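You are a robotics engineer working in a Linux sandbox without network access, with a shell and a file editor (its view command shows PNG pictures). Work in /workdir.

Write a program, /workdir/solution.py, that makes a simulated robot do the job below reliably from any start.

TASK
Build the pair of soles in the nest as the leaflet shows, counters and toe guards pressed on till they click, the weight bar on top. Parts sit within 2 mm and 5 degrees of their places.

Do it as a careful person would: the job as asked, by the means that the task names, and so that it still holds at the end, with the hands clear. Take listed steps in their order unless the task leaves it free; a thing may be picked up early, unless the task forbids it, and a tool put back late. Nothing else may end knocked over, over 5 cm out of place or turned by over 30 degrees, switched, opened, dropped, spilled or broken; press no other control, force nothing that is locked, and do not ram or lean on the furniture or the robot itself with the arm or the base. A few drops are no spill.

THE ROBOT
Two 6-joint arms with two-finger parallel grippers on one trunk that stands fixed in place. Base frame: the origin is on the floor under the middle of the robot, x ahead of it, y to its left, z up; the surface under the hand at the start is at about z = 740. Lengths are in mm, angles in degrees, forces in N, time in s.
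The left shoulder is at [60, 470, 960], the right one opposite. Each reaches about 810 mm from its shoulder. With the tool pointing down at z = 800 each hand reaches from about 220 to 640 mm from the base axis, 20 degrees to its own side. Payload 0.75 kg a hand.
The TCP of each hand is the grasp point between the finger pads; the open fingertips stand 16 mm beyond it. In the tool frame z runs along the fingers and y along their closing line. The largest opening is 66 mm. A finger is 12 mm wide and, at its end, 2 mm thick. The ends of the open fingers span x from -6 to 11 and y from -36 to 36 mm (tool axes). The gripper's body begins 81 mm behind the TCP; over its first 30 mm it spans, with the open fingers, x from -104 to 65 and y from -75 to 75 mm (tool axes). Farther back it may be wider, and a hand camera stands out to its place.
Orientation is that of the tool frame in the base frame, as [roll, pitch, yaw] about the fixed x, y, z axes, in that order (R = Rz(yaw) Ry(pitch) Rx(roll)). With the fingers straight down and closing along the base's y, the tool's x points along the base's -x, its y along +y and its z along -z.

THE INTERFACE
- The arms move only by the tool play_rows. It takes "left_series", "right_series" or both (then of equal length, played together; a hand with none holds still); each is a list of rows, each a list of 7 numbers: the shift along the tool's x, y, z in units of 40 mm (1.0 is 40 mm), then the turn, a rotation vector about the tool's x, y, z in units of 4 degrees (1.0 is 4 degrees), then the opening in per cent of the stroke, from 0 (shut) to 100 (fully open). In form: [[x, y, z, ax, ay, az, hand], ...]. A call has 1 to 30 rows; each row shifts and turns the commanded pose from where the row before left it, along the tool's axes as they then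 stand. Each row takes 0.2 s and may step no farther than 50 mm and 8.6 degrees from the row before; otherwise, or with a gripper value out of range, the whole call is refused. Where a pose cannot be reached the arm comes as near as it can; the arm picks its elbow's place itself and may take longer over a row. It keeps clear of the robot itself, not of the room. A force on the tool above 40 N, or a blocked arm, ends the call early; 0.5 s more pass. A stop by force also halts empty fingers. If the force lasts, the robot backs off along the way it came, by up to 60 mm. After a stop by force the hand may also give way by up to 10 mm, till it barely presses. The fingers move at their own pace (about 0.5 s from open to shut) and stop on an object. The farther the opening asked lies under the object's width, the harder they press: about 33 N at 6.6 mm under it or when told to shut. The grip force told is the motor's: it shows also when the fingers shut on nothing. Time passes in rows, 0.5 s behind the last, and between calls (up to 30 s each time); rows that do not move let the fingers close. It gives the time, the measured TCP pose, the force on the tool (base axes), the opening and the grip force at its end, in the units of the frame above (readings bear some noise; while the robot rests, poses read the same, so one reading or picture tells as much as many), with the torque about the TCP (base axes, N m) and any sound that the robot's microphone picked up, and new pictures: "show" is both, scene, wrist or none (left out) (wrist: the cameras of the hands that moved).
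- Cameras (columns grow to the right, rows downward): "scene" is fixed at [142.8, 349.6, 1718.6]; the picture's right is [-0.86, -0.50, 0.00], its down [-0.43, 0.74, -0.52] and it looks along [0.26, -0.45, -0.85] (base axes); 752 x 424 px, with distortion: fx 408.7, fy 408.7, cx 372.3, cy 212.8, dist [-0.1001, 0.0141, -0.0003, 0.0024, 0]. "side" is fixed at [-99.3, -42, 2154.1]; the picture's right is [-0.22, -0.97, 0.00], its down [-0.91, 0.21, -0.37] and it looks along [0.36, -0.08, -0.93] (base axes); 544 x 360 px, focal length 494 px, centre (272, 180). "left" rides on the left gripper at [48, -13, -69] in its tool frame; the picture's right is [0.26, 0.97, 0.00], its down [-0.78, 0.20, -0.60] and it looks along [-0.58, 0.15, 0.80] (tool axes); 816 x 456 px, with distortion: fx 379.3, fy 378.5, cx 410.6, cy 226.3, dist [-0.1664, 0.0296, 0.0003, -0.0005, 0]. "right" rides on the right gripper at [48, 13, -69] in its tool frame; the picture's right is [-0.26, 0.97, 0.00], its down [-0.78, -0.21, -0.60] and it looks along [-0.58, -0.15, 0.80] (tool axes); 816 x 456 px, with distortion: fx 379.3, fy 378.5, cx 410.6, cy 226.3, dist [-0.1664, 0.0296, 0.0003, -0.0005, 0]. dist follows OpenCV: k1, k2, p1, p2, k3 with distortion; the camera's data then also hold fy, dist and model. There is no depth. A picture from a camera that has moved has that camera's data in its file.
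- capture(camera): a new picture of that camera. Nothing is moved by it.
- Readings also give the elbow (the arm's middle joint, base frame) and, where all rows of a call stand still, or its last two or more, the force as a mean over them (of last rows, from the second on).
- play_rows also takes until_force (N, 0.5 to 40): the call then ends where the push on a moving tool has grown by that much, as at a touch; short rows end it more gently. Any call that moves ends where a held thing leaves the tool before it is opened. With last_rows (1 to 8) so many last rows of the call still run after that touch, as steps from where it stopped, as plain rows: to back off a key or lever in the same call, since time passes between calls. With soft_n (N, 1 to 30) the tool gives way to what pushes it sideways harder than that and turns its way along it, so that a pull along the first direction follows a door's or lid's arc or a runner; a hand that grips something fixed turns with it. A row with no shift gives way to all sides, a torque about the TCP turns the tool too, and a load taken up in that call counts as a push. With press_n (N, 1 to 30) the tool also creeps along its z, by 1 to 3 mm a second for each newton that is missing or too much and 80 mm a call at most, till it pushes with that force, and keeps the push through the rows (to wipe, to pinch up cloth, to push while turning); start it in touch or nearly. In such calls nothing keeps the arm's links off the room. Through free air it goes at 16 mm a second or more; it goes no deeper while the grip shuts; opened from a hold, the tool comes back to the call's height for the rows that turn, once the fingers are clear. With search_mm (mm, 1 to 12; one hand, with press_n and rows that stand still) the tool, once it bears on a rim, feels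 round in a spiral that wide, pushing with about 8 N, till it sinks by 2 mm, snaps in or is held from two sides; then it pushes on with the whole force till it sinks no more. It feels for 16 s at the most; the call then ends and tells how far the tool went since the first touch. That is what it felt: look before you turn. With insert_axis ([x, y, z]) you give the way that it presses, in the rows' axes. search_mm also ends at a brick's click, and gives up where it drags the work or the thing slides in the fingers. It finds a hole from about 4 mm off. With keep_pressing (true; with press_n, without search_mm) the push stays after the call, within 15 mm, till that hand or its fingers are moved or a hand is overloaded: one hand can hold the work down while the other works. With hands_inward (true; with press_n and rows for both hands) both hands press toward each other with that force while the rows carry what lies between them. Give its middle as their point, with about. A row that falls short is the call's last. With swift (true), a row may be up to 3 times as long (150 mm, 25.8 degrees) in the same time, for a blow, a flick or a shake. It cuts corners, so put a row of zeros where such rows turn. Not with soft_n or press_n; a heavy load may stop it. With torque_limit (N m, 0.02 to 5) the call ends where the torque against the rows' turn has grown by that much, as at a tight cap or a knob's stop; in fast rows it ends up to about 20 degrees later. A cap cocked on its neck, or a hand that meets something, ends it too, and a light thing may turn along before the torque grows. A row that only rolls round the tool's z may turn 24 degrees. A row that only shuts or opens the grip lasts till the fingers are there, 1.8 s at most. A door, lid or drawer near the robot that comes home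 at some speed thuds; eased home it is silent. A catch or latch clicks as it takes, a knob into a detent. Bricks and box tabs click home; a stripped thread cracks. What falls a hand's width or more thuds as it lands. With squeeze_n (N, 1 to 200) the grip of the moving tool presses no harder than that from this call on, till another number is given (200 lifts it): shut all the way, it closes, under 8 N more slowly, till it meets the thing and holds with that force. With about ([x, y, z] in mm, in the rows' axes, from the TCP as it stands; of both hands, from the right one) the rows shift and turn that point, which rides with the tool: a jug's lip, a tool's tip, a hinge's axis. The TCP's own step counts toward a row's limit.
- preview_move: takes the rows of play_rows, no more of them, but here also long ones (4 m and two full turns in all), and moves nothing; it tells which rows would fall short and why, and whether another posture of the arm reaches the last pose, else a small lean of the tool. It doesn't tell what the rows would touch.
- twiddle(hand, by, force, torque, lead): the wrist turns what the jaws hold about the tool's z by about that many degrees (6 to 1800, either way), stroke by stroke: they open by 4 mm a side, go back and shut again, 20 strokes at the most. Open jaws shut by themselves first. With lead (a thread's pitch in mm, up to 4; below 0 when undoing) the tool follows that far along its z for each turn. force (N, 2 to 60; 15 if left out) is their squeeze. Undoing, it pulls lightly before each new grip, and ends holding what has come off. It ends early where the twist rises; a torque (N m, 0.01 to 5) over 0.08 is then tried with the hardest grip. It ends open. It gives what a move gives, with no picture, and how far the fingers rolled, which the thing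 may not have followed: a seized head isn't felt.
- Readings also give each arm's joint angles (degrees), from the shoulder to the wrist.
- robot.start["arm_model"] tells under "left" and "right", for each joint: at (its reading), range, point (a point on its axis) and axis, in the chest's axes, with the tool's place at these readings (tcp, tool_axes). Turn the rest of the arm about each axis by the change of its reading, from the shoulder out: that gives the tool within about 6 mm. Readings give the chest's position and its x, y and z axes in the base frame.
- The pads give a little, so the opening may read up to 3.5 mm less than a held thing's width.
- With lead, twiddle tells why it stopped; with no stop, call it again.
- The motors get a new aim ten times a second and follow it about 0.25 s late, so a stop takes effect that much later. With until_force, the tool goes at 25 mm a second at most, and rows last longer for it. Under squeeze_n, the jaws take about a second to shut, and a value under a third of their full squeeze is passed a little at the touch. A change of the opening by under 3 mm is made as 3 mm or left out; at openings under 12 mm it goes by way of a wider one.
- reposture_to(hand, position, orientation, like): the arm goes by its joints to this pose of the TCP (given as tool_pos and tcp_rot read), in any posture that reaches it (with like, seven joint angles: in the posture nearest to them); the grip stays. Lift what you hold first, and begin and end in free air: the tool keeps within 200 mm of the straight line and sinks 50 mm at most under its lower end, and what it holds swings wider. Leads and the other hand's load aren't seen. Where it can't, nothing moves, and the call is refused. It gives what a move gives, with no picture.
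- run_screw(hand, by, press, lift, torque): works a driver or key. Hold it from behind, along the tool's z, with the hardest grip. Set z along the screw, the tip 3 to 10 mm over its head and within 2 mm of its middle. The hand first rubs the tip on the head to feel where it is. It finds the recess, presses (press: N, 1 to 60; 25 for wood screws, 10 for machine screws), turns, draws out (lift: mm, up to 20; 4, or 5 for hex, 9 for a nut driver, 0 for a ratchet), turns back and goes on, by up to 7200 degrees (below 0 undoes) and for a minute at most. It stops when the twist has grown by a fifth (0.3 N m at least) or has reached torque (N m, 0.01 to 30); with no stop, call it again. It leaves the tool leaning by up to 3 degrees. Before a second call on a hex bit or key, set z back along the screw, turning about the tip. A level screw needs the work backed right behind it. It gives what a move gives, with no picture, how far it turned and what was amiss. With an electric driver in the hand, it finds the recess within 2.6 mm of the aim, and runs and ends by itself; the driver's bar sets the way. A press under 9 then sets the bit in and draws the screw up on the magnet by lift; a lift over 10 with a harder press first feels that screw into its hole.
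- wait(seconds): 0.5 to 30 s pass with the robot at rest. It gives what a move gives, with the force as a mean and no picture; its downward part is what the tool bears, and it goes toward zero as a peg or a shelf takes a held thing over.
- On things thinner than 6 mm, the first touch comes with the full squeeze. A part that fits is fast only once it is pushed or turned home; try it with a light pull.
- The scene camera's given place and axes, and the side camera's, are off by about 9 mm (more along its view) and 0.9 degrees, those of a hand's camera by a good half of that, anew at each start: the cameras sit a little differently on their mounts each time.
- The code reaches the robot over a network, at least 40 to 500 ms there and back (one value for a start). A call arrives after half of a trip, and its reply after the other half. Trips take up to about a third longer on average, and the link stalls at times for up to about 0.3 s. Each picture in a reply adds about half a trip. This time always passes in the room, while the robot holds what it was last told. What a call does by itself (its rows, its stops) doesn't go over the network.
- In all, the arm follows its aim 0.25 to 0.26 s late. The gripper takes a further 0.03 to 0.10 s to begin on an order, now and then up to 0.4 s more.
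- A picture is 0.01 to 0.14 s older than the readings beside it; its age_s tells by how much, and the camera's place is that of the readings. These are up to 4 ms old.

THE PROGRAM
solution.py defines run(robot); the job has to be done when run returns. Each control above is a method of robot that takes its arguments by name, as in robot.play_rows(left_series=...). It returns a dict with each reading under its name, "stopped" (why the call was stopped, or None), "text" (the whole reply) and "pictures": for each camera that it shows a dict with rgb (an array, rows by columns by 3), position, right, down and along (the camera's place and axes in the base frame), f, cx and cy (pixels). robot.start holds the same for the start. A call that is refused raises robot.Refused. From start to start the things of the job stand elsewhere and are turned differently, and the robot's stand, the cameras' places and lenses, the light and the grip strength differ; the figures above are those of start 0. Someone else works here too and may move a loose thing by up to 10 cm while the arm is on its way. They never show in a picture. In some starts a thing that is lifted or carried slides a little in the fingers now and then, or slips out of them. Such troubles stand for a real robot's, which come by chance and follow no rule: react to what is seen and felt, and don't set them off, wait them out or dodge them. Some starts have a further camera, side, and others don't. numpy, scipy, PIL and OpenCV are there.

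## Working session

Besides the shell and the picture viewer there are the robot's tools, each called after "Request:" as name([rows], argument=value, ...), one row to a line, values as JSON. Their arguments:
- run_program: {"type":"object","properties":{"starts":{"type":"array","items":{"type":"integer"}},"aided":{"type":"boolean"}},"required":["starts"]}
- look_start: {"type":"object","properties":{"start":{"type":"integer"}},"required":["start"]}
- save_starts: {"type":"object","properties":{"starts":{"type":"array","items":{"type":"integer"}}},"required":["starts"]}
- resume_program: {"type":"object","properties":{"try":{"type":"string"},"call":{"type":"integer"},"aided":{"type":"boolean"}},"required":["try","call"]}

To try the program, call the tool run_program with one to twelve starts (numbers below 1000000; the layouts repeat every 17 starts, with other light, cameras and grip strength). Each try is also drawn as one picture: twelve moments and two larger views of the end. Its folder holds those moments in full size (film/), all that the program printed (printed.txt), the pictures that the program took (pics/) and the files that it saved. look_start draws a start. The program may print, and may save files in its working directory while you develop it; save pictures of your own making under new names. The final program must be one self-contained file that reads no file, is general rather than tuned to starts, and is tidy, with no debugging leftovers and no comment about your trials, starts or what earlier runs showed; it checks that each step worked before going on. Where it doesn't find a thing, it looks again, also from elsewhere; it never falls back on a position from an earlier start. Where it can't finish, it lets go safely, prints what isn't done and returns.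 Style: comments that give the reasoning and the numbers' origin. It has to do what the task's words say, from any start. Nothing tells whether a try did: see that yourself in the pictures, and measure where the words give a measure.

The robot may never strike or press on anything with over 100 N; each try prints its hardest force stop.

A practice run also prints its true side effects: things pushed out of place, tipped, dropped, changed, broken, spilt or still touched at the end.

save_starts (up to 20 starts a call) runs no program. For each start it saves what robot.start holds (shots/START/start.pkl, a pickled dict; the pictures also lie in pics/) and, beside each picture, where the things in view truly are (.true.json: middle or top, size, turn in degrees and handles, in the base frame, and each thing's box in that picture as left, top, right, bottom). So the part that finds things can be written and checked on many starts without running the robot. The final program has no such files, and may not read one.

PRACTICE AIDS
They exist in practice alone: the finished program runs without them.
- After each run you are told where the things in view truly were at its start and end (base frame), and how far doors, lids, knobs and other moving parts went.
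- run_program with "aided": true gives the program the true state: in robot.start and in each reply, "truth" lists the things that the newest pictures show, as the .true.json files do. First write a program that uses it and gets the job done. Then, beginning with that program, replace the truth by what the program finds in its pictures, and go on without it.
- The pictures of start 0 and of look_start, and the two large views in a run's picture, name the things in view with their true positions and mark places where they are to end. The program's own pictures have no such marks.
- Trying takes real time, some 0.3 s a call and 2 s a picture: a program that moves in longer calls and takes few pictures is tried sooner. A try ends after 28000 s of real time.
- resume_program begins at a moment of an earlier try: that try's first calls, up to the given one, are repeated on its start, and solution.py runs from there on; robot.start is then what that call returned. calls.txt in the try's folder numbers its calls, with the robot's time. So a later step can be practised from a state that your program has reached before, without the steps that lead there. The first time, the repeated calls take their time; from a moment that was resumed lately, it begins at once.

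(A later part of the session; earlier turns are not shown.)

```bash
cd /workdir && cat src/c_picture.py src/d_kin.py; cat tmp/logger.py; cat build.py
```

```text
# ---------------------------------------------------------------- pictures

# Lens and nominal mount of the hand cameras, from the robot's data sheet.
LENS = np.array([[379.3, 0, 410.6], [0, 378.5, 226.3], [0, 0, 1]])
DISTORTION = np.array([-0.1664, 0.0296, 0.0003, -0.0005])
COLUMNS, ROWS = 816, 456

# Colours as (log red/green, log blue/green), with the grey table at zero.
CHROMA = {'tan': (0.41, -0.65), 'teal': (-0.5, -0.04), 'blue': (-0.21, 0.55),
          'orange': (0.70, -0.98), 'red': (1.14, -0.07), 'yellow': (0.21, -1.33)}
FINGER = 255  # the fingers' label in a drawing


def nominal_mount(side):
    y = SIDES[side]
    axes = np.array([[0.256 * y, -0.7758, -0.5766], [0.9667, 0.2053 * y, 0.1528 * y],
                     [0, -0.5966, 0.8025]])
    return frame(rotation(cv2.Rodrigues(axes)[0]), (47.8, -12.7 * y, -69.0))


def project(points):
    """Camera coordinates to pixels. Points far outside the view are held at its border."""
    depth = np.maximum(points[..., 2], 5)
    x, y = np.clip(points[..., 0] / depth, -2, 2), np.clip(points[..., 1] / depth, -1.3, 1.3)
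    k1, k2, p1, p2 = DISTORTION
    r2 = x * x + y * y
    gain = 1 + k1 * r2 + k2 * r2 * r2
    u = x * gain + 2 * p1 * x * y + p2 * (r2 + 2 * x * x)
    v = y * gain + 2 * p2 * x * y + p1 * (r2 + 2 * y * y)
    return np.stack([u, v], -1) * np.diag(LENS)[:2] + LENS[:2, 2]


def onto_level(camera, pixels, z):
    """Where the rays of these pixels meet the level z."""
    plain = cv2.undistortPointsIter(np.array(pixels, float).reshape(-1, 1, 2), LENS, DISTORTION,
                                    None, None, (3, 30, 1e-7)).reshape(-1, 2)
    rays = lift(plain, 1) @ camera[:3, :3].T
    return camera[:3, 3] + rays * ((z - camera[2, 3]) / np.minimum(rays[:, 2:], -0.02))


def in_view(pixels, margin=4):
    return ((pixels > margin) & (pixels < [COLUMNS - margin, ROWS - margin])).all(-1)


def at_pixels(image, pixels):
    index = np.clip(np.rint(pixels).astype(int), 0, [COLUMNS - 1, ROWS - 1])
    return image[index[..., 1], index[..., 0]]


def chroma_of(rgb):
    log = np.log(rgb + 6)  # the offset quiets the noise of dark pixels
    return log[..., ::2] - log[..., 1:2]


def likeness(rgb, look):
    """From 0 to 1, how near the colours are to a coloured look."""
    return np.clip(1.5 - 1.6 * norm(chroma_of(rgb) - CHROMA[look]) / norm(CHROMA[look]), 0, 1)


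def colour_of(look):
    red, blue = np.exp(CHROMA.get(look, (0, 0)))
    return np.array([red, 1, blue]) / norm([red, 1, blue])


def finger_corners(opening, back):
    """Corners (finger, corner, back, xyz) of the tapered fingers, back mm behind their tips."""
    back = np.asarray(back, float)
    inner, outer = opening / 2 - 0.1 + 0.1 * back, opening / 2 + 2.15 + 0.43 * back
    far, near = -1.2 - 0.362 * back, 8.6 + 0.203 * back
    return np.array([[np.c_[x, s * y, 16 - back] for x, y in
                      ((far, inner), (near, inner), (near, outer), (far, outer))] for s in (-1, 1)])


def profiles(image, pixels, normals, reach):
    """The image across each edge point, at half pixels."""
    steps = np.arange(-2 * reach, 2 * reach + 1) / 2
    grid = (pixels[:, None] + normals[:, None] * steps[:, None]).astype('f4')
    return steps, cv2.remap(image, grid[..., 0], grid[..., 1], cv2.INTER_LINEAR,
                            borderMode=cv2.BORDER_REPLICATE)


def best_steps(steps, rgb, weights, gate):
    """The place and strength of the likeliest edge in each profile, near ones preferred.

    An edge is a fall of the colours weighted by weights; gate says how likely it is the right one.
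    """
    steps, falls = steps[6:-6], (rgb[:, 5:-7] - rgb[:, 7:-5]) * weights
    slope, row, top = np.maximum(falls.sum(2), 0), np.arange(len(rgb)), len(steps) - 2
    k = (np.sqrt(slope) * gate * np.exp(-0.4 * (steps / steps[-1]) ** 2)).argmax(1).clip(1, top)
    for _ in range(3):
        k = np.clip(k + (slope[row, k + 1] > slope[row, k]) - (slope[row, k - 1] > slope[row, k]),
                    1, top)
    a, b, c = slope[row, k - 1], slope[row, k], slope[row, k + 1]
    peak = np.clip((a - c) / np.minimum(a - 2 * b + c, -1e-9), -1, 1) / 4
    # The lens blurs light, not grey values, so the bright side bleeds over by up to a pixel.
    ratio = np.log((rgb[row, k + 11] + 6) / (rgb[row, k + 1] + 6)).clip(-1.6, 1.6)
    bleed = 0.55 * np.average(ratio, 1, abs(falls[row, k]) + 1e-6)
    return steps[k] + peak + bleed, b * gate[row, k] * (b >= np.maximum(a, c))


def edge_weights(look, behind):
    """Weights of red, green and blue whose sum falls from a look to the one behind it."""
    if look in CHROMA:
        # Measured square to the background's colour, shadows on the background vanish.
        back = colour_of(behind if behind != look else 'table')
        own = colour_of(look) - back * (back @ colour_of(look))
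        return 2 * own / norm(own)
    if look == 'black' and behind in CHROMA:
        return -edge_weights(behind, 'table')
    return np.full(3, 0.57 if look == 'white' else -0.57)


def edge_cues(rgb, shape, backgrounds):
    """The weights and the gate that pick out a shape's edges in profiles that run outward."""
    look = shape.look
    table = {behind: edge_weights(look, behind) for behind in set(backgrounds)}
    weights = np.array([table[behind] for behind in backgrounds])[:, None]
    if look in CHROMA:
        alike = likeness(rgb, look)  # beyond a rim may lie the thing's own, darker side
        return weights, np.clip(2 * (alike[:, :-12] - alike[:, 12:] * (not shape.by_rims)) - 0.4, 0, 1)
    if look == 'steel':  # it may be brighter or darker than what is behind it
        weights = weights * np.sign((rgb[:, 7:-5] - rgb[:, 5:-7]).sum(2, keepdims=True))
    gate = np.clip(2 - norm(chroma_of(rgb[:, :-12])) / 0.2, 0, 1)
    if look == 'black':  # its edge is the first rise, though a recess's rim beyond may be stronger
        grey = rgb[:, :-12, 1] + 6
        risen = np.maximum.accumulate(grey / np.minimum.accumulate(grey, 1), 1)
        gate *= np.clip((1.35 - risen) / 0.15, 0, 1)
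    return weights, gate


class Edges:
    """Points of a shape paired with the picture's edges."""

    def __init__(self, points, pixels, normals, expected, reach):
        self.points, self.pixels, self.normals, self.expected = points, pixels, normals, expected
        self.scale = max(reach / 4, 0.7)  # misses beyond this many pixels count less and less

    def misses(self, seen):
        """Pixels by which the model, at this pose in the camera's frame, lies off the edges."""
        return ((project(apply(seen, self.points)) - self.pixels) * self.normals).sum(1)

    def hits(self, seen):
        """The number of points found where the model has them, to a pixel or a third of a mm."""
        close = np.maximum(1, LENS[0, 0] / 3 / norm(apply(seen, self.points)))
        miss = self.misses(seen)
        rim = np.clip(np.median(np.r_[miss, 0]), -0.6, 0.6)  # from the camera's own blur
        return int((abs(miss - rim) < close).sum())

    def evidence(self, seen):
        """Normal equations for a twist of the thing."""
        miss, scale = self.misses(seen), self.scale
        slope = np.stack([(self.misses(seen @ shift(*step)) - miss) * 100
                          for step in np.eye(3) / 100], 1)
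        # Blur and shadow make a thing look a little larger or smaller. That unknown rim of about
        # 0.4 px is solved for and dropped, lest it be taken for a change of distance.
        rows = np.c_[slope, np.cross(self.points, slope), np.ones(len(miss))]
        # Neighbouring points err alike, so many of them tell little more than a few dozen.
        weight = 1 / (1 + (miss / scale) ** 2) / (0.25 * scale ** 2 * (1 + len(miss) / 40))
        full, pull = rows.T @ (rows * weight[:, None]), rows.T @ (miss * weight)
        link = full[:6, 6] / (full[6, 6] + 1 / 0.4 ** 2)
        return full[:6, :6] - np.outer(link, full[6, :6]), pull[:6] - link * pull[6]


def white_balance(images):
    """The gains that turn the commonest colour, the table's, to grey."""
    pixels = np.vstack([rgb[::4, ::4].reshape(-1, 3) for rgb in images]).astype('f4')
    pixels = pixels[(pixels.min(1) > 50) & (pixels.max(1) < 240)]
    chroma = np.log(pixels[:, ::2] / pixels[:, 1:2])
    common = np.median(chroma, 0)
    for radius in (0.2, 0.1, 0.05, 0.05):
        common = np.median(chroma[norm(chroma - common) < radius], 0)
    return np.exp([-common[0], 0, -common[1]]).astype('f4')


def find_mount(side, opening, images):
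    """The camera's place on the hand, from the outline of the open fingers.

    In the median of several pictures the room blurs away and the fingers stay sharp.
    """
    image = cv2.GaussianBlur(np.median(images, 0).astype('f4'), (0, 0), 0.7)
    lines, outward = [], []
    for sign, finger in zip((-1, 1), finger_corners(opening, np.linspace(0, 36, 19))):
        lines += [finger[0, 1:], finger[2, 1:], np.linspace(*finger[:2, 0], 10)[1:-1]]
        outward += [(-1, 0, 0)] * 18 + [(1, sign, 0)] * 18 + [(0, 0, 1)] * 8
    points, along = np.vstack(lines), np.vstack([np.gradient(line, axis=0) for line in lines])

    def outline(seen):
        pixels = project(apply(seen, points))
        normals = (project(apply(seen, points + along / 100)) - pixels)[:, ::-1] * [1, -1]
        out = project(apply(seen, points + np.divide(outward, 100))) - pixels
        return pixels, normals * (np.sign((normals * out).sum(1)) / norm(normals))[:, None]

    nominal = inverse(nominal_mount(side))
    grid = np.mgrid[-12:13, -12:13, -26:27:2].reshape(3, -1).T  # some 4 times the mounts' scatter
    pixels, normals = project(apply(nominal, points) + grid[:, None]), outline(nominal)[1]
    log = np.log(image.mean(2) + 10)
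    contrast = at_pixels(log, pixels + 5 * normals) - at_pixels(log, pixels - 5 * normals)
    seen = shift(*grid[contrast.clip(-0.5, 0.8).sum(1).argmax()]) @ nominal
    prior = np.diag(spread(8, 0.35) ** -2)
    for reach in (12, 8, 5, 3, 3):
        pixels, normals = outline(seen)
        place, strength = best_steps(*profiles(image, pixels, normals, reach + 3), -0.57,
                                     np.ones((len(points), 4 * reach + 1)))
        found = (strength > 6) & in_view(pixels)
        edges = Edges(points[found], (pixels + normals * place[:, None])[found], normals[found],
                      len(points), reach)
        for _ in range(3):
            weight, pull = edges.evidence(seen)
            pull = pull + prior @ to_twist(inverse(nominal) @ seen)
            seen = seen @ from_twist(-np.linalg.solve(weight + prior, pull))
    return inverse(seen)


class Picture:
    """A hand camera's picture with the arm's readings at that moment."""

    def __init__(self, arm, rgb, joints, opening):
        self.side, self.mount, self.joints, self.opening = arm.side, arm.mount, joints, opening
        self.wobble, self.found, self.ignored = np.zeros(6), {}, set()
        self.fingers = np.zeros((ROWS, COLUMNS), 'u1')
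        for corners in finger_corners(self.opening, np.arange(0, 66, 4)):
            pixels = project(apply(inverse(self.mount), corners)).astype('i4')
            for k in range(pixels.shape[1] - 1):
                cv2.fillConvexPoly(self.fingers, cv2.convexHull(pixels[:, k:k + 2].reshape(-1, 2)),
                                   FINGER)
        self.fingers = cv2.dilate(self.fingers, np.ones((5, 5)))
        self.blind = self.fingers.copy()  # where it is no use searching for parts
        self.image = cv2.GaussianBlur((rgb * arm.balance).astype('f4'), (0, 0), 0.7)

    def table_grey(self):
        pixels = self.image[::8, ::8][self.fingers[::8, ::8] == 0]
        return np.percentile(np.r_[pixels[norm(chroma_of(pixels)) < 0.08, 1], 140], 65)

    def draw(self, camera, scene):
        """Labels of the scene's (thing, pose) pairs: twice their number from 1, plus 1 on top faces.

        The camera looks down, so painting the slices from low to high hides what is behind.
        """
        cuts = []
        for number, (thing, pose) in enumerate(scene, 1):
            seen = inverse(camera) @ pose
            pixels = project(apply(seen, thing.shape.cloud))
            if not in_view(pixels, -10).any() or seen[2, 3] < -thing.shape.radius:
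                continue
            pixels, first = np.rint(pixels * 8).astype('i4'), 0
            for z, contours, top in thing.shape.slices:
                ends = first + np.cumsum([0] + [len(c) for c in contours])
                cuts.append((pose[2, 3] + z, 2 * number + int(top),
                             [pixels[a:b] for a, b in zip(ends, ends[1:])]))
                first = ends[-1]
        labels = np.zeros((ROWS, COLUMNS), 'u1')
        for _, label, polygons in sorted(cuts, key=lambda cut: cut[0]):
            cv2.fillPoly(labels, polygons, label, shift=3)
        return labels | self.fingers

    def edges(self, camera, scene, labels, index, reach):
        """Looks for one thing's visible edges within reach pixels of where the scene has them."""
        shape, seen, number = scene[index][0].shape, inverse(camera) @ scene[index][1], index + 1
        points = apply(seen, shape.edge)
        pixels = project(points)
        along = project(points + shape.along @ seen[:3, :3].T / 100) - pixels
        normals = along[..., ::-1] * [1, -1] / (norm(along)[..., None] + 1e-12)
        sides = [at_pixels(labels, pixels + normals * step) for step in (-1.9, 1.9)]
        own = [(s == 2 * number + 1) if shape.by_rims else (s // 2 == number) for s in sides]
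        normals *= (own[0] * 1 - own[1])[..., None]
        beyond = np.einsum('nkc,nkjc->nkj', normals, pixels[:, None] - pixels[:, :, None]).max(2)
        inside, outside = (at_pixels(labels, pixels + normals * step) for step in (-3.5, 3.5))
        # Far or grazing views of an edge, and edges next to a finger, are left out.
        keep = ((own[0] != own[1]) & (beyond < 0.05) & in_view(pixels) & (norm(points) < 520)
                & (-points @ camera[2, :3] > 0.42 * norm(points))
                & (inside != FINGER) & (outside != FINGER))
        looks = np.array(['table'] + [thing.shape.look for thing, _ in scene] + [''] * FINGER)
        if shape.look == 'black':  # its top is the plate's grey; only its sides stand out there
            keep &= (looks[outside // 2] != 'plate') | (shape.edge[..., 2] == 0)
        keep &= keep.cumsum(1) <= 1 + (shape.edge.shape[1] > 2)
        if not keep.any():
            return Edges(np.zeros((0, 3)), np.zeros((0, 2)), np.zeros((0, 2)), 0, reach)
        pixels, normals = pixels[keep], normals[keep]
        steps, rgb = profiles(self.image, pixels, normals, reach + 3)
        place, strength = best_steps(steps, rgb, *edge_cues(rgb, shape, looks[outside[keep] // 2]))
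        pixels = pixels + normals * place[:, None]
        found = (strength > 4) & (at_pixels(self.fingers, pixels) == 0)
        return Edges(shape.edge[keep][found], pixels[found], normals[found], len(found), reach)


# ---------------------------------------------------------------- kinematics

def read_pose(reply, side):
    roll, pitch, yaw = np.radians(reply[side + '_tcp_rot'])
    turn = rotation([0, 0, yaw]) @ rotation([0, pitch, 0]) @ rotation([roll, 0, 0])
    return frame(turn, reply[side + '_tool_pos'])


def about_y(angle):
    c, s = np.cos(angle), np.sin(angle)
    return np.array([[c, 0, s], [0, 1, 0], [-s, 0, c]])


def about_z(angle):
    c, s = np.cos(angle), np.sin(angle)
    return np.array([[c, -s, 0], [s, c, 0], [0, 0, 1]])


class Linkage:
    """An arm as its motors read it: waist, shoulder, elbow and a wrist of three meeting axes."""

    def __init__(self, start, side):
        model = start['arm_model'][side]
        points = np.array(model['point'])
        upper = points[3] - points[1]
        self.shoulder = points[1] + start['chest position']
        self.upper, self.fore = norm(upper), norm(points[5] - points[3])
        self.hand = norm(model['tcp'] - points[5])
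        # The upper arm is cranked, and leans by that much where the shoulder reads zero.
        rise = points[5] - points[3]
        self.crank = (np.arccos(rise[2] / self.fore) - np.arccos(upper @ rise / self.upper / self.fore)
                      - model['at'][1] * DEG)
        self.low, self.high = np.radians(model['range'])[[0, 1, 3, 4, 5, 6]].T
        self.low[4] = 8 * DEG  # a straight wrist could flip over, unseen in the tool's pose

    def elbow_and_wrist(self, q):
        waist = about_z(q[0])
        elbow = self.shoulder + self.upper * waist @ about_y(q[1] + self.crank)[:, 2]
        return elbow, elbow + self.fore * waist @ about_y(q[1] + q[2])[:, 2]

    def pose(self, q):
        turn = about_z(q[0]) @ about_y(q[1] + q[2]) @ about_z(q[3]) @ about_y(q[4]) @ about_z(q[5])
        return frame(turn, self.elbow_and_wrist(q)[1] + self.hand * turn[:, 2])

    def solve(self, pose):
        """The joints for a pose, with the elbow up and the wrist bent down; None out of reach."""
        x, y, z = pose[:3, 3] - self.hand * pose[:3, 2] - self.shoulder
        cosine = (x * x + y * y + z * z - self.upper ** 2 - self.fore ** 2) / (
            2 * self.upper * self.fore)
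        if abs(cosine) > 1:
            return None
        bend = np.arccos(cosine)
        rise = np.arctan2(np.hypot(x, y), z) - np.arctan2(self.fore * np.sin(bend),
                                                          self.upper + self.fore * cosine)
        waist = np.arctan2(y, x)
        rest = (about_z(waist) @ about_y(rise + bend)).T @ pose[:3, :3]
        return np.array([waist, rise - self.crank, bend + self.crank,
                         np.arctan2(rest[1, 2], rest[0, 2]), np.arccos(np.clip(rest[2, 2], -1, 1)),
                         np.arctan2(rest[2, 1], -rest[2, 0])])


class Calibration:
    """How the true hand differs from the readings: a twist of the arm's base, zero errors of
    joints 2 to 5, and a twist of the hand. Those of joints 1 and 6 are part of the twists."""

    SPREAD = np.r_[spread((8, 8, 3), (0.4, 0.4, 1.5)), np.array([0.5, 0.5, 3, 2]) * DEG,
                   spread((0.7, 0.7, 1), (0.25, 0.25, 4))]

    def __init__(self, linkage):
        self.linkage, self.value, self.prior = linkage, np.zeros(16), np.zeros(16)

    def parts(self, value):
        shoulder = self.linkage.shoulder
        return (shift(*shoulder) @ from_twist(value[:6]) @ shift(*-shoulder),
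                np.r_[0, value[6:10], 0], from_twist(value[10:]))

    def hand(self, joints, change=0.0):
        base, zero, tool = self.parts(self.value + change)
        return base @ self.linkage.pose(joints + zero) @ tool

    def joints(self, hand):
        base, zero, tool = self.parts(self.value)
        joints = self.linkage.solve(inverse(base) @ hand @ inverse(tool))
        return None if joints is None else wrap(joints - zero)

    def slopes(self, joints):
        back = inverse(self.hand(joints))
        return np.array([to_twist(back @ self.hand(joints, d)) for d in np.eye(16) / 1e4]).T * 1e4

    def offset(self):
        return self.value - self.prior

    def correct(self, step):
        self.value = self.value + step


import sys,pickle,time,os,traceback,glob,types,io,json
np.set_printoptions(precision=2,suppress=True,linewidth=250)
cv2.setNumThreads(1)
G={}
class Logged:
    def __init__(s,robot):
        s.r=robot;s.start=robot.start;s.Refused=robot.Refused;s.log=[];s.n=0;s.t=robot.start['time_s']
    def __getattr__(s,name):
        if name.startswith('__') or name=='r': raise AttributeError(name)
        def f(**kw):
            d=getattr(s.r,name)(**kw);s.n+=1;s.t=d.get('time_s',s.t)
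            s.log.append((name,kw,{k:(v if k!='pictures' else {c:s.n for c in v}) for k,v in d.items()}))
            for l in d.get('text','').split('\n'):
                if 'sound' in l.lower() or 'heard' in l.lower(): print('   ##',l)
            if d.get('stopped'): print('   ## stopped',d['stopped'])
            return d
        return f
def overlay(W,pic,sc=1,text='',crop=None):
    im=cv2.resize((np.sqrt(np.clip(pic.image,0,255)/255)*255).astype('u1'),None,fx=sc,fy=sc,interpolation=cv2.INTER_CUBIC);cam=W.camera(pic);scene=[(t,cam@W.seen(pic,t)) for t in W.things];lab=pic.draw(cam,scene)
    big=cv2.resize(lab//2,None,fx=sc,fy=sc,interpolation=cv2.INTER_NEAREST)
    for k,t in enumerate(W.things):
        e=pic.edges(cam,scene,lab,k,3);seen=W.seen(pic,t)
        for u,m in zip(project(apply(seen,e.points)),e.misses(seen)): cv2.circle(im,tuple(np.rint((u+.5)*sc-.5).astype(int)),1,(0,255,0) if abs(m)<1 else (255,0,0),-1)
        if len(e.points)<.5*e.expected or not e.expected:
            cs,_=cv2.findContours((big==k+1).astype('u1'),cv2.RETR_LIST,cv2.CHAIN_APPROX_NONE);cv2.drawContours(im,cs,-1,(255,0,255),1)
    cv2.putText(im,text,(5,20),0,.6,(255,255,0),2)
    return im
def note(*a,picture=None):
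    R=G['R'];print('%4d %5.0f'%(R.n,R.t),*[round(float(x),2) if isinstance(x,(float,np.floating)) else x for x in a])
    if picture is not None:
        os.makedirs('o',exist_ok=True);cv2.imwrite('o/%04d.jpg'%R.n,overlay(G['job'].map,picture,1,'%d %s'%(R.n,a[0]))[...,::-1],[1,93])
class _P(pickle.Pickler):
    def persistent_id(s,o):
        if isinstance(o,Logged): return ('robot',)
        if isinstance(o,type) and globals().get(o.__name__) is o: return ('class',o.__name__)
        if isinstance(o,Shape): return next((('shape',k) for k,v in SHAPES.items() if v is o),None)
        if isinstance(o,dict) and 'rgb' in o: return ('none',)
class _U(pickle.Unpickler):
    def persistent_load(s,p):
        return {'robot':lambda:G.get('R'),'class':lambda:globals()[p[1]],'shape':lambda:SHAPES[p[1]],'none':lambda:None}[p[0]]()
def checkpoint(job):
    R=G['R'];os.makedirs('ck',exist_ok=True)
    with open('ck/%04d_%.1f.pkl'%(R.n,R.t),'wb') as f: _P(f).dump(job)
def upgrade(job):
    for a in job.arms.values(): a.__dict__.setdefault('barred',[]);a.__dict__.setdefault('wind',np.zeros(6))
    for t in job.parts+[job.nest]: t.__dict__.setdefault('tried',[])
    return job
def restore(R):
    if R.start['time_s']==0: return None
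    st=os.getcwd().split('_start')[1].split('_')[0]
    fs=sorted(glob.glob('/workdir/runs/*_start%s*/ck/*_%.1f.pkl'%(st,R.start['time_s'])))
    print('restoring',fs,os.getcwd())
    R.n=int(os.path.basename(fs[-1]).split('_')[0]);job=_U(open(fs[-1],'rb')).load()
    for a in job.arms.values(): a.reply=dict(a.reply,pictures={})
    upgrade(job)
    return job
def run(robot):
    R=G['R']=Logged(robot);sys.stdout=open('out.txt','w',buffering=1);t0=time.process_time()
    try: main(R)
    except Exception: traceback.print_exc(file=sys.stdout);sys.stdout=sys.__stdout__;print(traceback.format_exc()[-600:])
    finally:
        print('cpu',time.process_time()-t0,'sim',R.t)
        pickle.dump(({k:v for k,v in robot.start.items() if k!='pictures'},R.log),open('log.pkl','wb'));sys.stdout=sys.__stdout__
import sys,glob,re
s='\n'.join(open(f).read() for f in sorted(glob.glob('/workdir/src/[a-z]_*.py')))
if len(sys.argv)>1: s=s.replace('def run(robot)','def real_run(robot)')+open('/workdir/tmp/logger.py').read()+open(sys.argv[1]).read()
else: s=re.sub(r'(?m)^ *(note|checkpoint)\(.*\)\n','',s)
open('/workdir/solution.py','w').write(s)
compile(s,'solution.py','exec')
```

```bash
cd /workdir && cat tmp/s.sh tmp/x3.py tmp/ed.py tmp/q.py tmp/ck.py; for s in 19 20 26 27 29 21; do echo == $s; grep -n -E "press|snap|stopped|RESULT (toe|heel counter)|SETBACK" runs/025_start$s/out.txt | cut -c1-150 | sed -n 1,70p; done
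```

```text
#!/bin/bash
# usage: s.sh run from to [all]
f=$(ls -d /workdir/runs/$1*)/out.txt
awk -v a=$2 -v b=$3 '($1+0>=a && $1+0<=b && $1 ~ /^[0-9]+$/){p=1} ($1 ~ /^[0-9]+$/ && $1+0>b){p=0} p' $f | sed -E 's/np.float64\((-?[0-9]+\.[0-9]{0,2})[0-9e-]*\)/\1/g; s/ +/ /g; s/\[ /[/g; s/ \]/]/g' | (if [ -z "$4" ]; then grep -v -E "servo| dip "; else cat; fi) | cut -c1-170
def main(robot):
    job=G['job']=restore(robot)
    if job is None:
        job=G['job']=Job(robot);job.survey()
        for t in job.parts: note(t.name,t.pose[:3,3] if t in job.map.things else 'MISSING')
    try: trouble=job.build()
    except (Setback,robot.Refused) as e: trouble=str(e)
    job.withdraw(robot.Refused);note('END',trouble,job.undone());print('END',trouble,job.undone(),'sim %.0f'%robot.t,file=sys.__stdout__)
def sub(f,a,b,n=1):
    s=open('/workdir/src/'+f).read();assert s.count(a)>=1,(f,a);assert n!=1 or s.count(a)==1,(f,a,s.count(a));open('/workdir/src/'+f,'w').write(s.replace(a,b))
import pickle,sys,glob,numpy as np,os
np.set_printoptions(precision=2,suppress=True,linewidth=200)
run=glob.glob('/workdir/runs/'+sys.argv[1])[0];S,L=pickle.load(open(run+'/log.pkl','rb'))
off=int(os.path.basename(sorted(glob.glob(run+'/ck/*'))[0])[:4]) if S['time_s']>0 else 0
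for n in range(int(sys.argv[2]),int(sys.argv[3])+1):
    name,kw,r=L[n-1-off]
    if name!='play_rows': print(n,name);continue
    s='left' if 'left_series' in kw else 'right';rows=np.array(kw[s+'_series'])
    print(n,r['time_s'],s,len(rows),'pos',r[s+'_tool_pos'],r[s+'_tcp_rot'],'F',r[s+'_force'],'w',r[s+'_width'],r[s+'_grasp_force'],r['stopped'] and r['stopped'][:60])
    if len(sys.argv)>4: print(rows*[40,40,40,4,4,4,.66]);print(r[s+'_joint angles'] if s+'_joint angles' in r else '')
exec(open('/workdir/tmp/dev.py').read());_ov=overlay;exec(open('/workdir/tmp/logger.py').read())
def load(f): return upgrade(_U(open(f,'rb')).load())
def pic_of(run,B,n,side=None):
    S,L=pickle.load(open(run+'/log.pkl','rb'));fs=[f for f in sorted(glob.glob(run+'/pics/*.png'),key=lambda f:(int(os.path.basename(f).split('_')[0]),f)) if '/000_' not in f]
    ks=[(m,c) for m,(_,_,r) in enumerate(L,1) for c in sorted(r.get('pictures') or {})];fs=fs[len(fs)-len(ks):]
    (m,side),f=next(x for x in zip(ks,fs) if x[0][0]==n);a=B.arms[side]
    r=next(r for _,_,r in L[n-1::-1] if side+'_width' in r);a.read(dict(r,pictures={}))
    return Picture(a,cv2.imread(f)[...,::-1],a.joints,a.opening)
== 19
302: 291   703 SETBACK it is not where it was
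390: 377   891    press 10 [1.8, 3.2, 12.3] [464.76 -63.25 786.15] False
391: 378   893    press 15 [4.4, 8.4, 15.5] [464.68 -63.57 785.95] False
392:   ## heard: snap
393: 379   894    press 20 [8.1, 12.8, 19.0] [464.32 -63.73 785.74] True
397: 384   906 RESULT toe guard left True
420:   ## heard: snap
421: 405   949    press 10 [6.5, 6.7, 12.9] [ 463.76 -164.03  784.7 ] True
425: 410   961 RESULT toe guard right True
471:   ## heard: snap
472: 458  1064    press 10 [1.6, 3.5, 13.6] [270.21 -65.04 793.79] True
476: 463  1076 RESULT heel counter left True
496: 480  1108    press 10 [1.9, 4.3, 9.1] [ 270.84 -143.89  791.3 ] False
497: 481  1109    press 15 [1.9, 3.1, 12.7] [ 270.66 -144.19  791.21] False
498: 482  1111    press 20 [-1.0, 1.0, 14.6] [ 270.46 -144.4   791.12] False
499: 483  1112    press 25 [2.8, 6.5, 23.1] [ 270.55 -144.39  790.91] False
500: 484  1114    press 30 [5.4, 11.3, 26.0] [ 270.44 -144.49  790.81] False
501: 485  1115    press 35 [2.8, 6.5, 28.2] [ 270.24 -144.58  790.71] False
512: 494  1129    press 10 [-0.7, 3.3, 8.4] [ 270.05 -145.23  791.75] False
513: 495  1130    press 15 [-0.7, 0.9, 9.3] [ 269.97 -145.34  791.46] False
514: 496  1132    press 20 [0.5, 4.6, 16.1] [ 269.67 -145.14  790.95] False
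515: 497  1133    press 25 [0.7, 4.5, 19.3] [ 269.57 -145.24  790.85] False
516: 498  1135    press 30 [4.7, 10.1, 26.0] [ 269.48 -145.24  790.76] False
517: 499  1136    press 35 [1.5, 6.8, 30.2] [ 269.38 -145.44  790.66] False
529: 509  1152    press 10 [4.1, 8.9, 7.9] [ 269.34 -145.42  791.45] False
530: 510  1153    press 15 [0.7, 2.5, 9.6] [ 269.14 -145.62  791.35] False
531: 511  1155    press 20 [0.5, 1.8, 11.9] [ 268.94 -145.82  790.96] False
532: 512  1156    press 25 [2.0, 3.8, 18.0] [ 268.84 -145.62  790.56] False
533: 513  1158    press 30 [4.9, 11.2, 21.3] [ 268.74 -145.72  790.54] False
534: 514  1159    press 35 [1.2, 4.5, 21.6] [ 268.55 -145.92  790.45] False
547: 525  1176    press 10 [2.1, 3.6, 10.2] [ 269.28 -144.65  791.52] False
548:   ## heard: snap
549: 526  1177    press 15 [0.1, 1.1, 9.3] [ 269.67 -144.54  790.71] True
553: 531  1188 RESULT heel counter right True
== 20
171:   ## stopped stopped in row 4 (right hand): the held thing left the tool; the commanded pose is now the measured one
172: 173   423 SETBACK stopped in row 4 (right hand): the held thing left the tool; the commanded pose is now the measured one
400: 387   880    press 10 [5.8, -9.9, 8.3] [416.13 -47.97 786.04] False
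401: 388   881    press 15 [13.0, -20.3, 10.6] [415.8  -47.   786.04] False
402:   ## heard: snap
403:   ## stopped stopped in row 4 (left hand): the force on the tool passed its limit at 40 N (the readings are from after the stop); the commanded p
404: 389   882 SETBACK stopped in row 4 (left hand): the force on the tool passed its limit at 40 N (the readings are from after the stop); the comman
460: 442   990    press 10 [-5.2, 2.3, 4.3] [418.52 -49.66 787.18] False
461: 443   992    press 15 [6.2, -16.3, 9.8] [417.6  -49.58 786.78] False
462: 444   993    press 20 [10.3, -23.4, 13.5] [416.88 -49.6  786.79] False
463:   ## stopped stopped in row 3 (left hand): the force on the tool passed its limit at 40 N (the readings are from after the stop); the commanded p
464: 445   994 SETBACK stopped in row 3 (left hand): the force on the tool passed its limit at 40 N (the readings are from after the stop); the comman
471: 458  1039 SETBACK it is not where it was
494: 476  1071    press 10 [2.9, -5.8, 3.4] [416.59 -47.65 787.5 ] False
495: 477  1072    press 15 [8.2, -14.1, 9.6] [416.58 -47.35 787.3 ] False
496: 478  1074    press 20 [4.5, -10.4, 12.7] [416.65 -46.78 787.3 ] False
497:   ## stopped stopped in row 4 (left hand): the force on the tool passed its limit at 40 N (the readings are from after the stop); the commanded p
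498: 479  1075 SETBACK stopped in row 4 (left hand): the force on the tool passed its limit at 40 N (the readings are from after the stop); the comman
505: 490  1102 SETBACK it is not where it was
527: 510  1145    press 10 [11.5, -15.5, 10.8] [414.46 -41.97 786.56] False
528: 511  1147    press 15 [13.2, -19.7, 12.0] [414.34 -41.38 786.36] False
529:   ## stopped stopped in row 4 (left hand): the force on the tool passed its limit at 40 N (the readings are from after the stop); the commanded p
530: 512  1148 SETBACK stopped in row 4 (left hand): the force on the tool passed its limit at 40 N (the readings are from after the stop); the comman
531:   ## stopped stopped in row 14 (left hand): the held thing left the tool; the commanded pose is now the measured one
532: 514  1153 SETBACK stopped in row 14 (left hand): the held thing left the tool; the commanded pose is now the measured one
543: 625  1534 SETBACK it is nowhere to be seen
548: 677  1713 SETBACK it is nowhere to be seen
553: 729  1894 SETBACK it is nowhere to be seen
== 26
230: 225   497 SETBACK it does not go in
347: 333   725 SETBACK it does not show in the fingers as it should
520: 502  1081    press 10 [4.6, 7.6, 12.3] [ 417.55 -114.31  787.65] False
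521: 503  1083    press 15 [4.1, 5.9, 15.9] [ 417.13 -114.92  787.19] False
522:   ## heard: snap
523: 504  1084    press 20 [8.3, 12.1, 18.7] [ 416.97 -114.92  787.11] True
527: 509  1096 RESULT toe guard left True
554: 534  1140    press 10 [-0.1, -1.1, 15.1] [ 418.38 -206.06  784.59] False
555: 535  1141    press 15 [4.1, 2.4, 18.8] [ 418.27 -206.17  784.49] False
556:   ## heard: snap
557: 536  1143    press 20 [4.8, 3.5, 25.7] [ 418.76 -206.15  784.08] True
561: 541  1154 RESULT toe guard right True
595: 576  1232    press 10 [1.2, 4.0, 10.3] [ 236.92 -132.47  791.12] False
596: 577  1233    press 15 [1.8, 4.1, 16.8] [ 237.   -132.67  790.91] False
597: 578  1234    press 20 [2.2, 7.2, 18.8] [ 237.31 -132.85  790.82] False
598: 579  1236    press 25 [4.0, 11.9, 23.0] [ 237.42 -133.15  790.82] False
599: 580  1237    press 30 [1.8, 4.8, 25.8] [ 237.2  -133.54  790.42] False
600: 581  1239    press 35 [2.0, 10.2, 31.0] [ 237.43 -133.81  790.24] False
613:   ## heard: snap
614: 591  1253    press 10 [0.4, -2.2, 9.0] [ 237.65 -131.35  790.44] True
618: 596  1264 RESULT heel counter left True
651:   ## heard: snap
652: 625  1310    press 10 [1.4, 1.9, 18.9] [ 232.33 -184.18  791.89] True
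656: 630  1322 RESULT heel counter right True
== 27
220: 220   484 SETBACK the hand does not settle
386: 379   835 SETBACK it is not where it was
469:   ## heard: snap
470: 458   996    press 10 [-2.1, -9.8, 11.8] [ 415.23 -107.79  787.25] True
474: 463  1007 RESULT toe guard left True
498: 484  1041    press 10 [0.5, 1.6, 15.4] [ 415.52 -197.08  785.67] False
499: 485  1042    press 15 [2.9, 2.8, 17.0] [ 415.22 -197.4   785.27] False
500:   ## heard: snap
501: 486  1044    press 20 [1.4, 3.6, 21.1] [ 415.13 -197.43  784.76] True
505: 491  1055 RESULT toe guard right True
540:   ## heard: snap
541: 527  1132    press 10 [1.0, 1.4, 18.0] [ 234.38 -127.96  790.45] True
545: 532  1143 RESULT heel counter left True
569:   ## heard: snap
570: 553  1180    press 10 [-1.5, 1.4, 12.3] [ 235.54 -179.15  792.49] True
574: 558  1191 RESULT heel counter right True
== 29
333: 317   841    press 10 [0.4, -0.9, 11.4] [460.03 112.66 785.75] False
334: 318   843    press 15 [3.6, -4.6, 12.8] [459.68 113.19 785.36] False
335:   ## heard: snap
336: 319   844    press 20 [10.1, -9.6, 18.6] [459.31 113.28 785.28] True
340: 324   858 RESULT toe guard left True
361: 342   895    press 10 [4.3, -4.1, 11.6] [462.38  14.94 788.48] False
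362: 343   896    press 15 [12.4, -12.7, 15.4] [462.2   15.35 788.29] False
363: 344   898    press 20 [9.9, -12.9, 18.4] [462.    16.05 788.16] False
364: 345   900    press 25 [14.6, -16.6, 22.2] [461.61  16.93 787.47] False
365: 346   902    press 30 [13.0, -15.0, 24.1] [460.96  18.4  787.01] False
366:   ## stopped stopped in row 4 (left hand): the force on the tool passed its limit at 43 N (the readings are from after the stop); the commanded p
367: 347   904 SETBACK stopped in row 4 (left hand): the force on the tool passed its limit at 43 N (the readings are from after the stop); the comman
397: 379   980    press 10 [8.8, -10.5, 7.8] [461.56  19.72 785.07] False
398: 380   982    press 15 [8.4, -10.7, 10.0] [461.04  20.68 784.47] False
399: 381   984    press 20 [18.1, -20.1, 13.5] [460.74  21.36 784.67] False
400: 382   986    press 25 [22.1, -22.9, 17.7] [460.93  22.47 784.43] False
401: 383   987    press 30 [17.1, -19.6, 22.2] [460.76  23.33 784.36] False
402:   ## stopped stopped in row 2 (left hand): the force on the tool passed its limit at 41 N (the readings are from after the stop); the commanded p
403: 384   989 SETBACK stopped in row 2 (left hand): the force on the tool passed its limit at 41 N (the readings are from after the stop); the comman
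431: 415  1062    press 10 [6.2, -9.8, 9.0] [466.09   8.66 786.55] False
432: 416  1064    press 15 [16.1, -19.8, 13.0] [465.83   9.35 786.38] False
433:   ## heard: snap
434: 417  1066    press 20 [15.3, -20.5, 17.5] [465.58   9.61 786.37] True
438: 422  1079 RESULT toe guard right True
462:   ## heard: snap
463: 443  1125    press 10 [3.4, -5.7, 16.5] [271.68  85.55 792.05] True
467: 448  1138 RESULT heel counter left True
499:   ## heard: snap
500: 477  1199    press 10 [-0.7, -2.2, 12.0] [278.8   19.1  792.41] True
504: 482  1212 RESULT heel counter right True
== 21
206: 204   524 SETBACK the fingers did not find it
210: 210   546 SETBACK it is not where it was
213: 213   562 SETBACK no arm can take the heel cushion
216: 216   578 SETBACK no arm can take the heel cushion
219: 219   593 SETBACK no arm can take the heel cushion
230: 228   614 SETBACK the fingers did not find it
233: 232   630 SETBACK no arm can take the heel cushion
236: 235   646 SETBACK no arm can take the heel cushion
239: 238   661 SETBACK no arm can take the heel cushion
```

```bash
cd /workdir && bash tmp/s.sh 025_start19 464 531 all; echo; bash tmp/s.sh 025_start26 560 596 all | grep -v servo
```

```text
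 464 1080 view (75, 80) [-0.04 -0.04 -0.01 0. -0.01 -0.39] [539.44 -336.79 739.9]
 465 1082 view (57, 61) [-0.05 0.06 -0.02 0.01 -0.01 0.61] [539.4 -336.73 739.89]
 465 1082 servo [-0.03 -2.17] 2.26 2.7
 466 1085 servo [-0.15 -0.02] 0.15 0.15
 468 1088 dip -0.73 -0.1
 469 1090 grip 3.5 3.4 30.2 [-1.89 0.43 -0.13] 0.1
 471 1095 held (45, 46) [0.01 0.02 -0.18 0.26 -0.36 -0.59] 3.5 [-0.09 -0.16 0.08 -0.01 0.02 0.04]
 471 1095 servo [0.15 5.74] 6.28 12.16
 472 1097 servo [-1.13 1.31] 1.77 1.13
 473 1099 servo [-1.17 0.18] 1.39 0.88
 474 1100 servo [-0.28 1.04] 1.31 1.11
 475 1102 servo [-0.06 -0.06] 0.23 0.77
 476 1102 held (47, 48) [0.05 -0.04 -0.31 -0.19 0.07 0.28] 3.5 [0.02 0.03 -0.11 -0.03 0.04 -0.01]
 476 1102 servo [0.2 0.1] 0.25 0.75
 477 1103 dip 0.77 1.3
 478 1104 dip 0.27 2.1
 479 1106 held (48, 48) [0.33 -0.13 0.03 0.01 -0.96 -0.39] 3.5 [-0.49 0.14 -0.27 -0.07 0.11 0.13]
 479 1106 down [1.12 0.3] 4.7
 480 1108 press 10 [1.9, 4.3, 9.1] [270.84 -143.89 791.3] False
 481 1109 press 15 [1.9, 3.1, 12.7] [270.66 -144.19 791.21] False
 482 1111 press 20 [-1.0, 1.0, 14.6] [270.46 -144.4 791.12] False
 483 1112 press 25 [2.8, 6.5, 23.1] [270.55 -144.39 790.91] False
 484 1114 press 30 [5.4, 11.3, 26.0] [270.44 -144.49 790.81] False
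 485 1115 press 35 [2.8, 6.5, 28.2] [270.24 -144.58 790.71] False
 487 1119 held (47, 49) [-0.03 0.05 -0.08 -0.29 0.32 0.32] 3.5 [-0.28 -0.22 -0.49 -0.04 0.04 0.2]
 487 1119 servo [2.99 3.54] 4.74 11.31
 488 1121 servo [-0.15 0.17] 0.3 -0.13
 489 1121 held (47, 48) [0.1 0.11 0.03 0.38 -0.19 -0.22] 3.5 [-0.2 -0.11 -0.22 -0.01 0.02 0.13]
 489 1121 servo [-0.29 -0.15] 0.35 -0.58
 490 1123 dip 1.88 0.8
 491 1124 dip 0.49 0.4
 492 1126 held (43, 47) [0.07 0.18 -0.16 0.19 -0.16 0.06] 3.5 [-0.56 -0.01 -0.45 -0.02 0.01 0.15]
 492 1126 down [0.43 0.56] 0.4
 493 1127 dip 0.17 0.3
 494 1129 press 10 [-0.7, 3.3, 8.4] [270.05 -145.23 791.75] False
 495 1130 press 15 [-0.7, 0.9, 9.3] [269.97 -145.34 791.46] False
 496 1132 press 20 [0.5, 4.6, 16.1] [269.67 -145.14 790.95] False
 497 1133 press 25 [0.7, 4.5, 19.3] [269.57 -145.24 790.85] False
 498 1135 press 30 [4.7, 10.1, 26.0] [269.48 -145.24 790.76] False
 499 1136 press 35 [1.5, 6.8, 30.2] [269.38 -145.44 790.66] False
 501 1140 held (46, 49) [0.13 0.09 0.02 0.13 0.1 -0.19] 3.5 [-0.65 -0.6 0.57 -0.03 0.09 0.61]
 501 1140 servo [3.25 4.19] 6.0 10.45
 502 1142 servo [0.13 1.02] 1.03 0.47
 503 1144 servo [0.29 0.47] 0.68 0.31
 504 1146 servo [0.21 0.24] 0.43 0.2
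 505 1146 held (44, 45) [-0.08 0.04 -0. 0.36 0.35 -0.03] 3.5 [-0.41 -0.43 0.21 -0.15 0.07 0.43]
 505 1146 servo [0.5 0.11] 0.64 0.18
 506 1147 dip 0.69 0.1
 507 1149 dip -0.5 -0.9
 508 1150 held (46, 46) [-0.02 0.08 -0.03 0. -0.39 0.1] 3.5 [-0.5 -0.52 -0.1 -0.23 0.14 0.06]
 508 1150 down [0.57 1.] 1.7
 509 1152 press 10 [4.1, 8.9, 7.9] [269.34 -145.42 791.45] False
 510 1153 press 15 [0.7, 2.5, 9.6] [269.14 -145.62 791.35] False
 511 1155 press 20 [0.5, 1.8, 11.9] [268.94 -145.82 790.96] False
 512 1156 press 25 [2.0, 3.8, 18.0] [268.84 -145.62 790.56] False
 513 1158 press 30 [4.9, 11.2, 21.3] [268.74 -145.72 790.54] False
 514 1159 press 35 [1.2, 4.5, 21.6] [268.55 -145.92 790.45] False
 516 1163 held (44, 47) [0.1 -0.01 0.08 0.03 0.19 -0.23] 3.5 [0.49 -0.53 -0.49 -0.1 -0.05 -0.02]
 516 1163 servo [3.92 6.65] 7.75 12.71
 517 1165 servo [0.1 1.26] 1.3 -0.26
 518 1167 servo [-0.49 -0.48] 0.79 -0.8
 519 1168 servo [-0.19 0.06] 0.36 -0.84
 520 1168 held (47, 47) [-0.01 0.09 -0.15 0.21 0.09 0.11] 3.5 [0.12 -0.56 -0.27 0. -0.06 -0.01]
 520 1168 servo [-0.5 -0.44] 0.73 -1.23
 521 1170 dip 2.77 1.7
 522 1171 dip -0.3 0.8
 523 1172 held (48, 48) [0.04 -0.13 -0.14 -0.28 -0.42 0.26] 3.5 [0.5 -0.69 0.08 0.01 -0.04 -0.08]
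 523 1172 down [1.55 2.25] 1.1
 524 1174 dip -0.12 0.4
 525 1176 press 10 [2.1, 3.6, 10.2] [269.28 -144.65 791.52] False
 ## heard: snap
 526 1177 press 15 [0.1, 1.1, 9.3] [269.67 -144.54 790.71] True
 527 1178 let go [0.82 -1.83] [0.17 0.51 -2.01 -0.04 -0.36 0.55]
 528 1180 opened [-0.16 -1.49 0.81]
 531 1188 after (129, 171) [0.83 -0.07] [-0.16 0.2 -0.2 0.11 0.22 0.82] [296.91 -156.41 757.77]
 531 1188 RESULT heel counter right True
 531 1188 insole left [343.24 313.14 749.49] cost 7.88 left -28.0

 565 1215 dip 0.0 -0.2
 566 1216 grip 3.4 3.4 33.2 [0.89 1.72 0.49] 0.0
 568 1220 held (33, 47) [0.5 -0.68 0.04 -1.66 -1.7 1.9] 3.4 [-0.04 0.09 0.1 -0.03 0.02 -0.02]
 571 1224 held (30, 47) [0.06 -0.01 0.16 0.09 -0.37 0.04] 3.4 [-0.01 0.08 -0.08 -0.01 0.02 -0.]
 572 1226 dip 2.79 2.5
 573 1227 dip 0.48 1.3
 574 1228 held (36, 49) [0.09 0.01 0.04 -0.03 -0.16 0.15] 3.4 [0.03 -0.53 0.07 -0.04 0.01 -0.13]
 574 1228 down [0.95 1.63] 1.2
 575 1230 dip 0.32 2.1
 576 1232 press 10 [1.2, 4.0, 10.3] [236.92 -132.47 791.12] False
 577 1233 press 15 [1.8, 4.1, 16.8] [237. -132.67 790.91] False
 578 1234 press 20 [2.2, 7.2, 18.8] [237.31 -132.85 790.82] False
 579 1236 press 25 [4.0, 11.9, 23.0] [237.42 -133.15 790.82] False
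 580 1237 press 30 [1.8, 4.8, 25.8] [237.2 -133.54 790.42] False
 581 1239 press 35 [2.0, 10.2, 31.0] [237.43 -133.81 790.24] False
 583 1242 held (34, 47) [-0.44 0.41 0.16 0.98 0.88 0.24] 3.4 [-0.09 0.04 -0. 0.05 -0.02 -0.03]
 586 1246 held (35, 48) [-0.03 -0.06 0.23 0.15 0.04 -0.5] 3.4 [-0.01 0.04 0.1 0.06 0.01 -0.06]
 588 1248 held (36, 49) [-0.2 -0. 0.24 -0.06 0.33 -0.11] 3.4 [0.1 0.02 0.1 -0.01 -0.02 -0.05]
 589 1249 dip 0.31 2.1
 590 1251 held (35, 48) [-0.14 0.08 0.25 0.18 0.22 -0.56] 3.4 [0.33 -0.87 0.47 0.03 -0.14 -0.22]
 590 1251 down [1.09 0.85] 1.9
 ## heard: snap
 591 1253 press 10 [0.4, -2.2, 9.0] [237.65 -131.35 790.44] True
 592 1254 let go [2.65 -0.01] [1.02 1.92 -0.2 0.3 -0.18 -0.89]
 593 1255 opened [-0.09 -0.15 -0.57]
 596 1264 after (162, 174) [1.78 -0.1] [-0.09 -0.25 -0.16 0.07 0.08 -2.19] [249.76 -106.44 757.71]
 596 1264 RESULT heel counter left True
 596 1264 heel counter right [515.09 -369.4 740.] cost 1.42 right 0.0
```

```bash
cd /workdir && cat tmp/dev.py | head -40; bash tmp/s.sh 025_start19 463 464; python - <<'E'
import cv2,numpy as np
ims=[cv2.imread('/workdir/runs/025_start19/o/%04d.jpg'%n)[100:456,150:666] for n in (479,492,508,523)]
cv2.imwrite('/workdir/tmp/m.png',cv2.resize(np.vstack([np.hstack(ims[:2]),np.hstack(ims[2:])]),None,fx=1.5,fy=1.5))
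E
```

```text
import sys,pickle,time,json,glob,types
for _f in sorted(glob.glob('/workdir/src/[a-'+globals().get('UPTO','z')+']_*.py')): exec(compile(open(_f).read(),_f,'exec'))
sys.path.insert(0,'/workdir/tmp');from tr import truth
from scipy.spatial.transform import Rotation as Rot
np.set_printoptions(precision=2,suppress=True,linewidth=200)
_,FX,_=pickle.load(open('/workdir/tmp/fing2.pkl','rb'))
def mont(ims,cols,fn='/workdir/tmp/a.png',sc=1):
    ims=[cv2.resize(np.clip(i,0,255).astype('u1'),None,fx=sc,fy=sc,interpolation=cv2.INTER_AREA if sc<1 else cv2.INTER_CUBIC) for i in ims]
    while len(ims)%cols: ims.append(ims[0]*0)
    cv2.imwrite(fn,np.vstack([np.hstack(ims[i:i+cols]) for i in range(0,len(ims),cols)])[...,::-1])
def overlay(W,pic,sc=1,text='',crop=None):
    im=cv2.resize((np.sqrt(np.clip(pic.image,0,255)/255)*255).astype('u1'),None,fx=sc,fy=sc,interpolation=cv2.INTER_CUBIC);cam=W.camera(pic);scene=[(t,cam@W.seen(pic,t)) for t in W.things];lab=pic.draw(cam,scene)
    big=cv2.resize(lab//2,None,fx=sc,fy=sc,interpolation=cv2.INTER_NEAREST)
    for k,t in enumerate(W.things):
        e=pic.edges(cam,scene,lab,k,3);seen=W.seen(pic,t)
        for u,m in zip(project(apply(seen,e.points)),e.misses(seen)): cv2.circle(im,tuple(np.rint((u+.5)*sc-.5).astype(int)),1,(0,255,0) if abs(m)<1 else (255,0,0),-1)
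        if len(e.points)<.5*e.expected or not e.expected:
            cs,_=cv2.findContours((big==k+1).astype('u1'),cv2.RETR_LIST,cv2.CHAIN_APPROX_NONE);cv2.drawContours(im,cs,-1,(255,0,255),1)
    if crop: im=im[crop[0]*sc:crop[1]*sc,crop[2]*sc:crop[3]*sc].copy()
    cv2.putText(im,text,(5,20),0,.6,(255,255,0),2)
    return im
NS=types.SimpleNamespace
 463 1076 after (148, 175) [1.31 -0.17] [0.51 0.11 -0.27 0.21 0.03 -1.54] [297.07 -54.69 757.52]
 463 1076 RESULT heel counter left True
 463 1076 heel counter right [539.49 -336.76 739.92] cost 0.03 right 0.0
 464 1080 view (75, 80) [-0.04 -0.04 -0.01 0. -0.01 -0.39] [539.44 -336.79 739.9]
```

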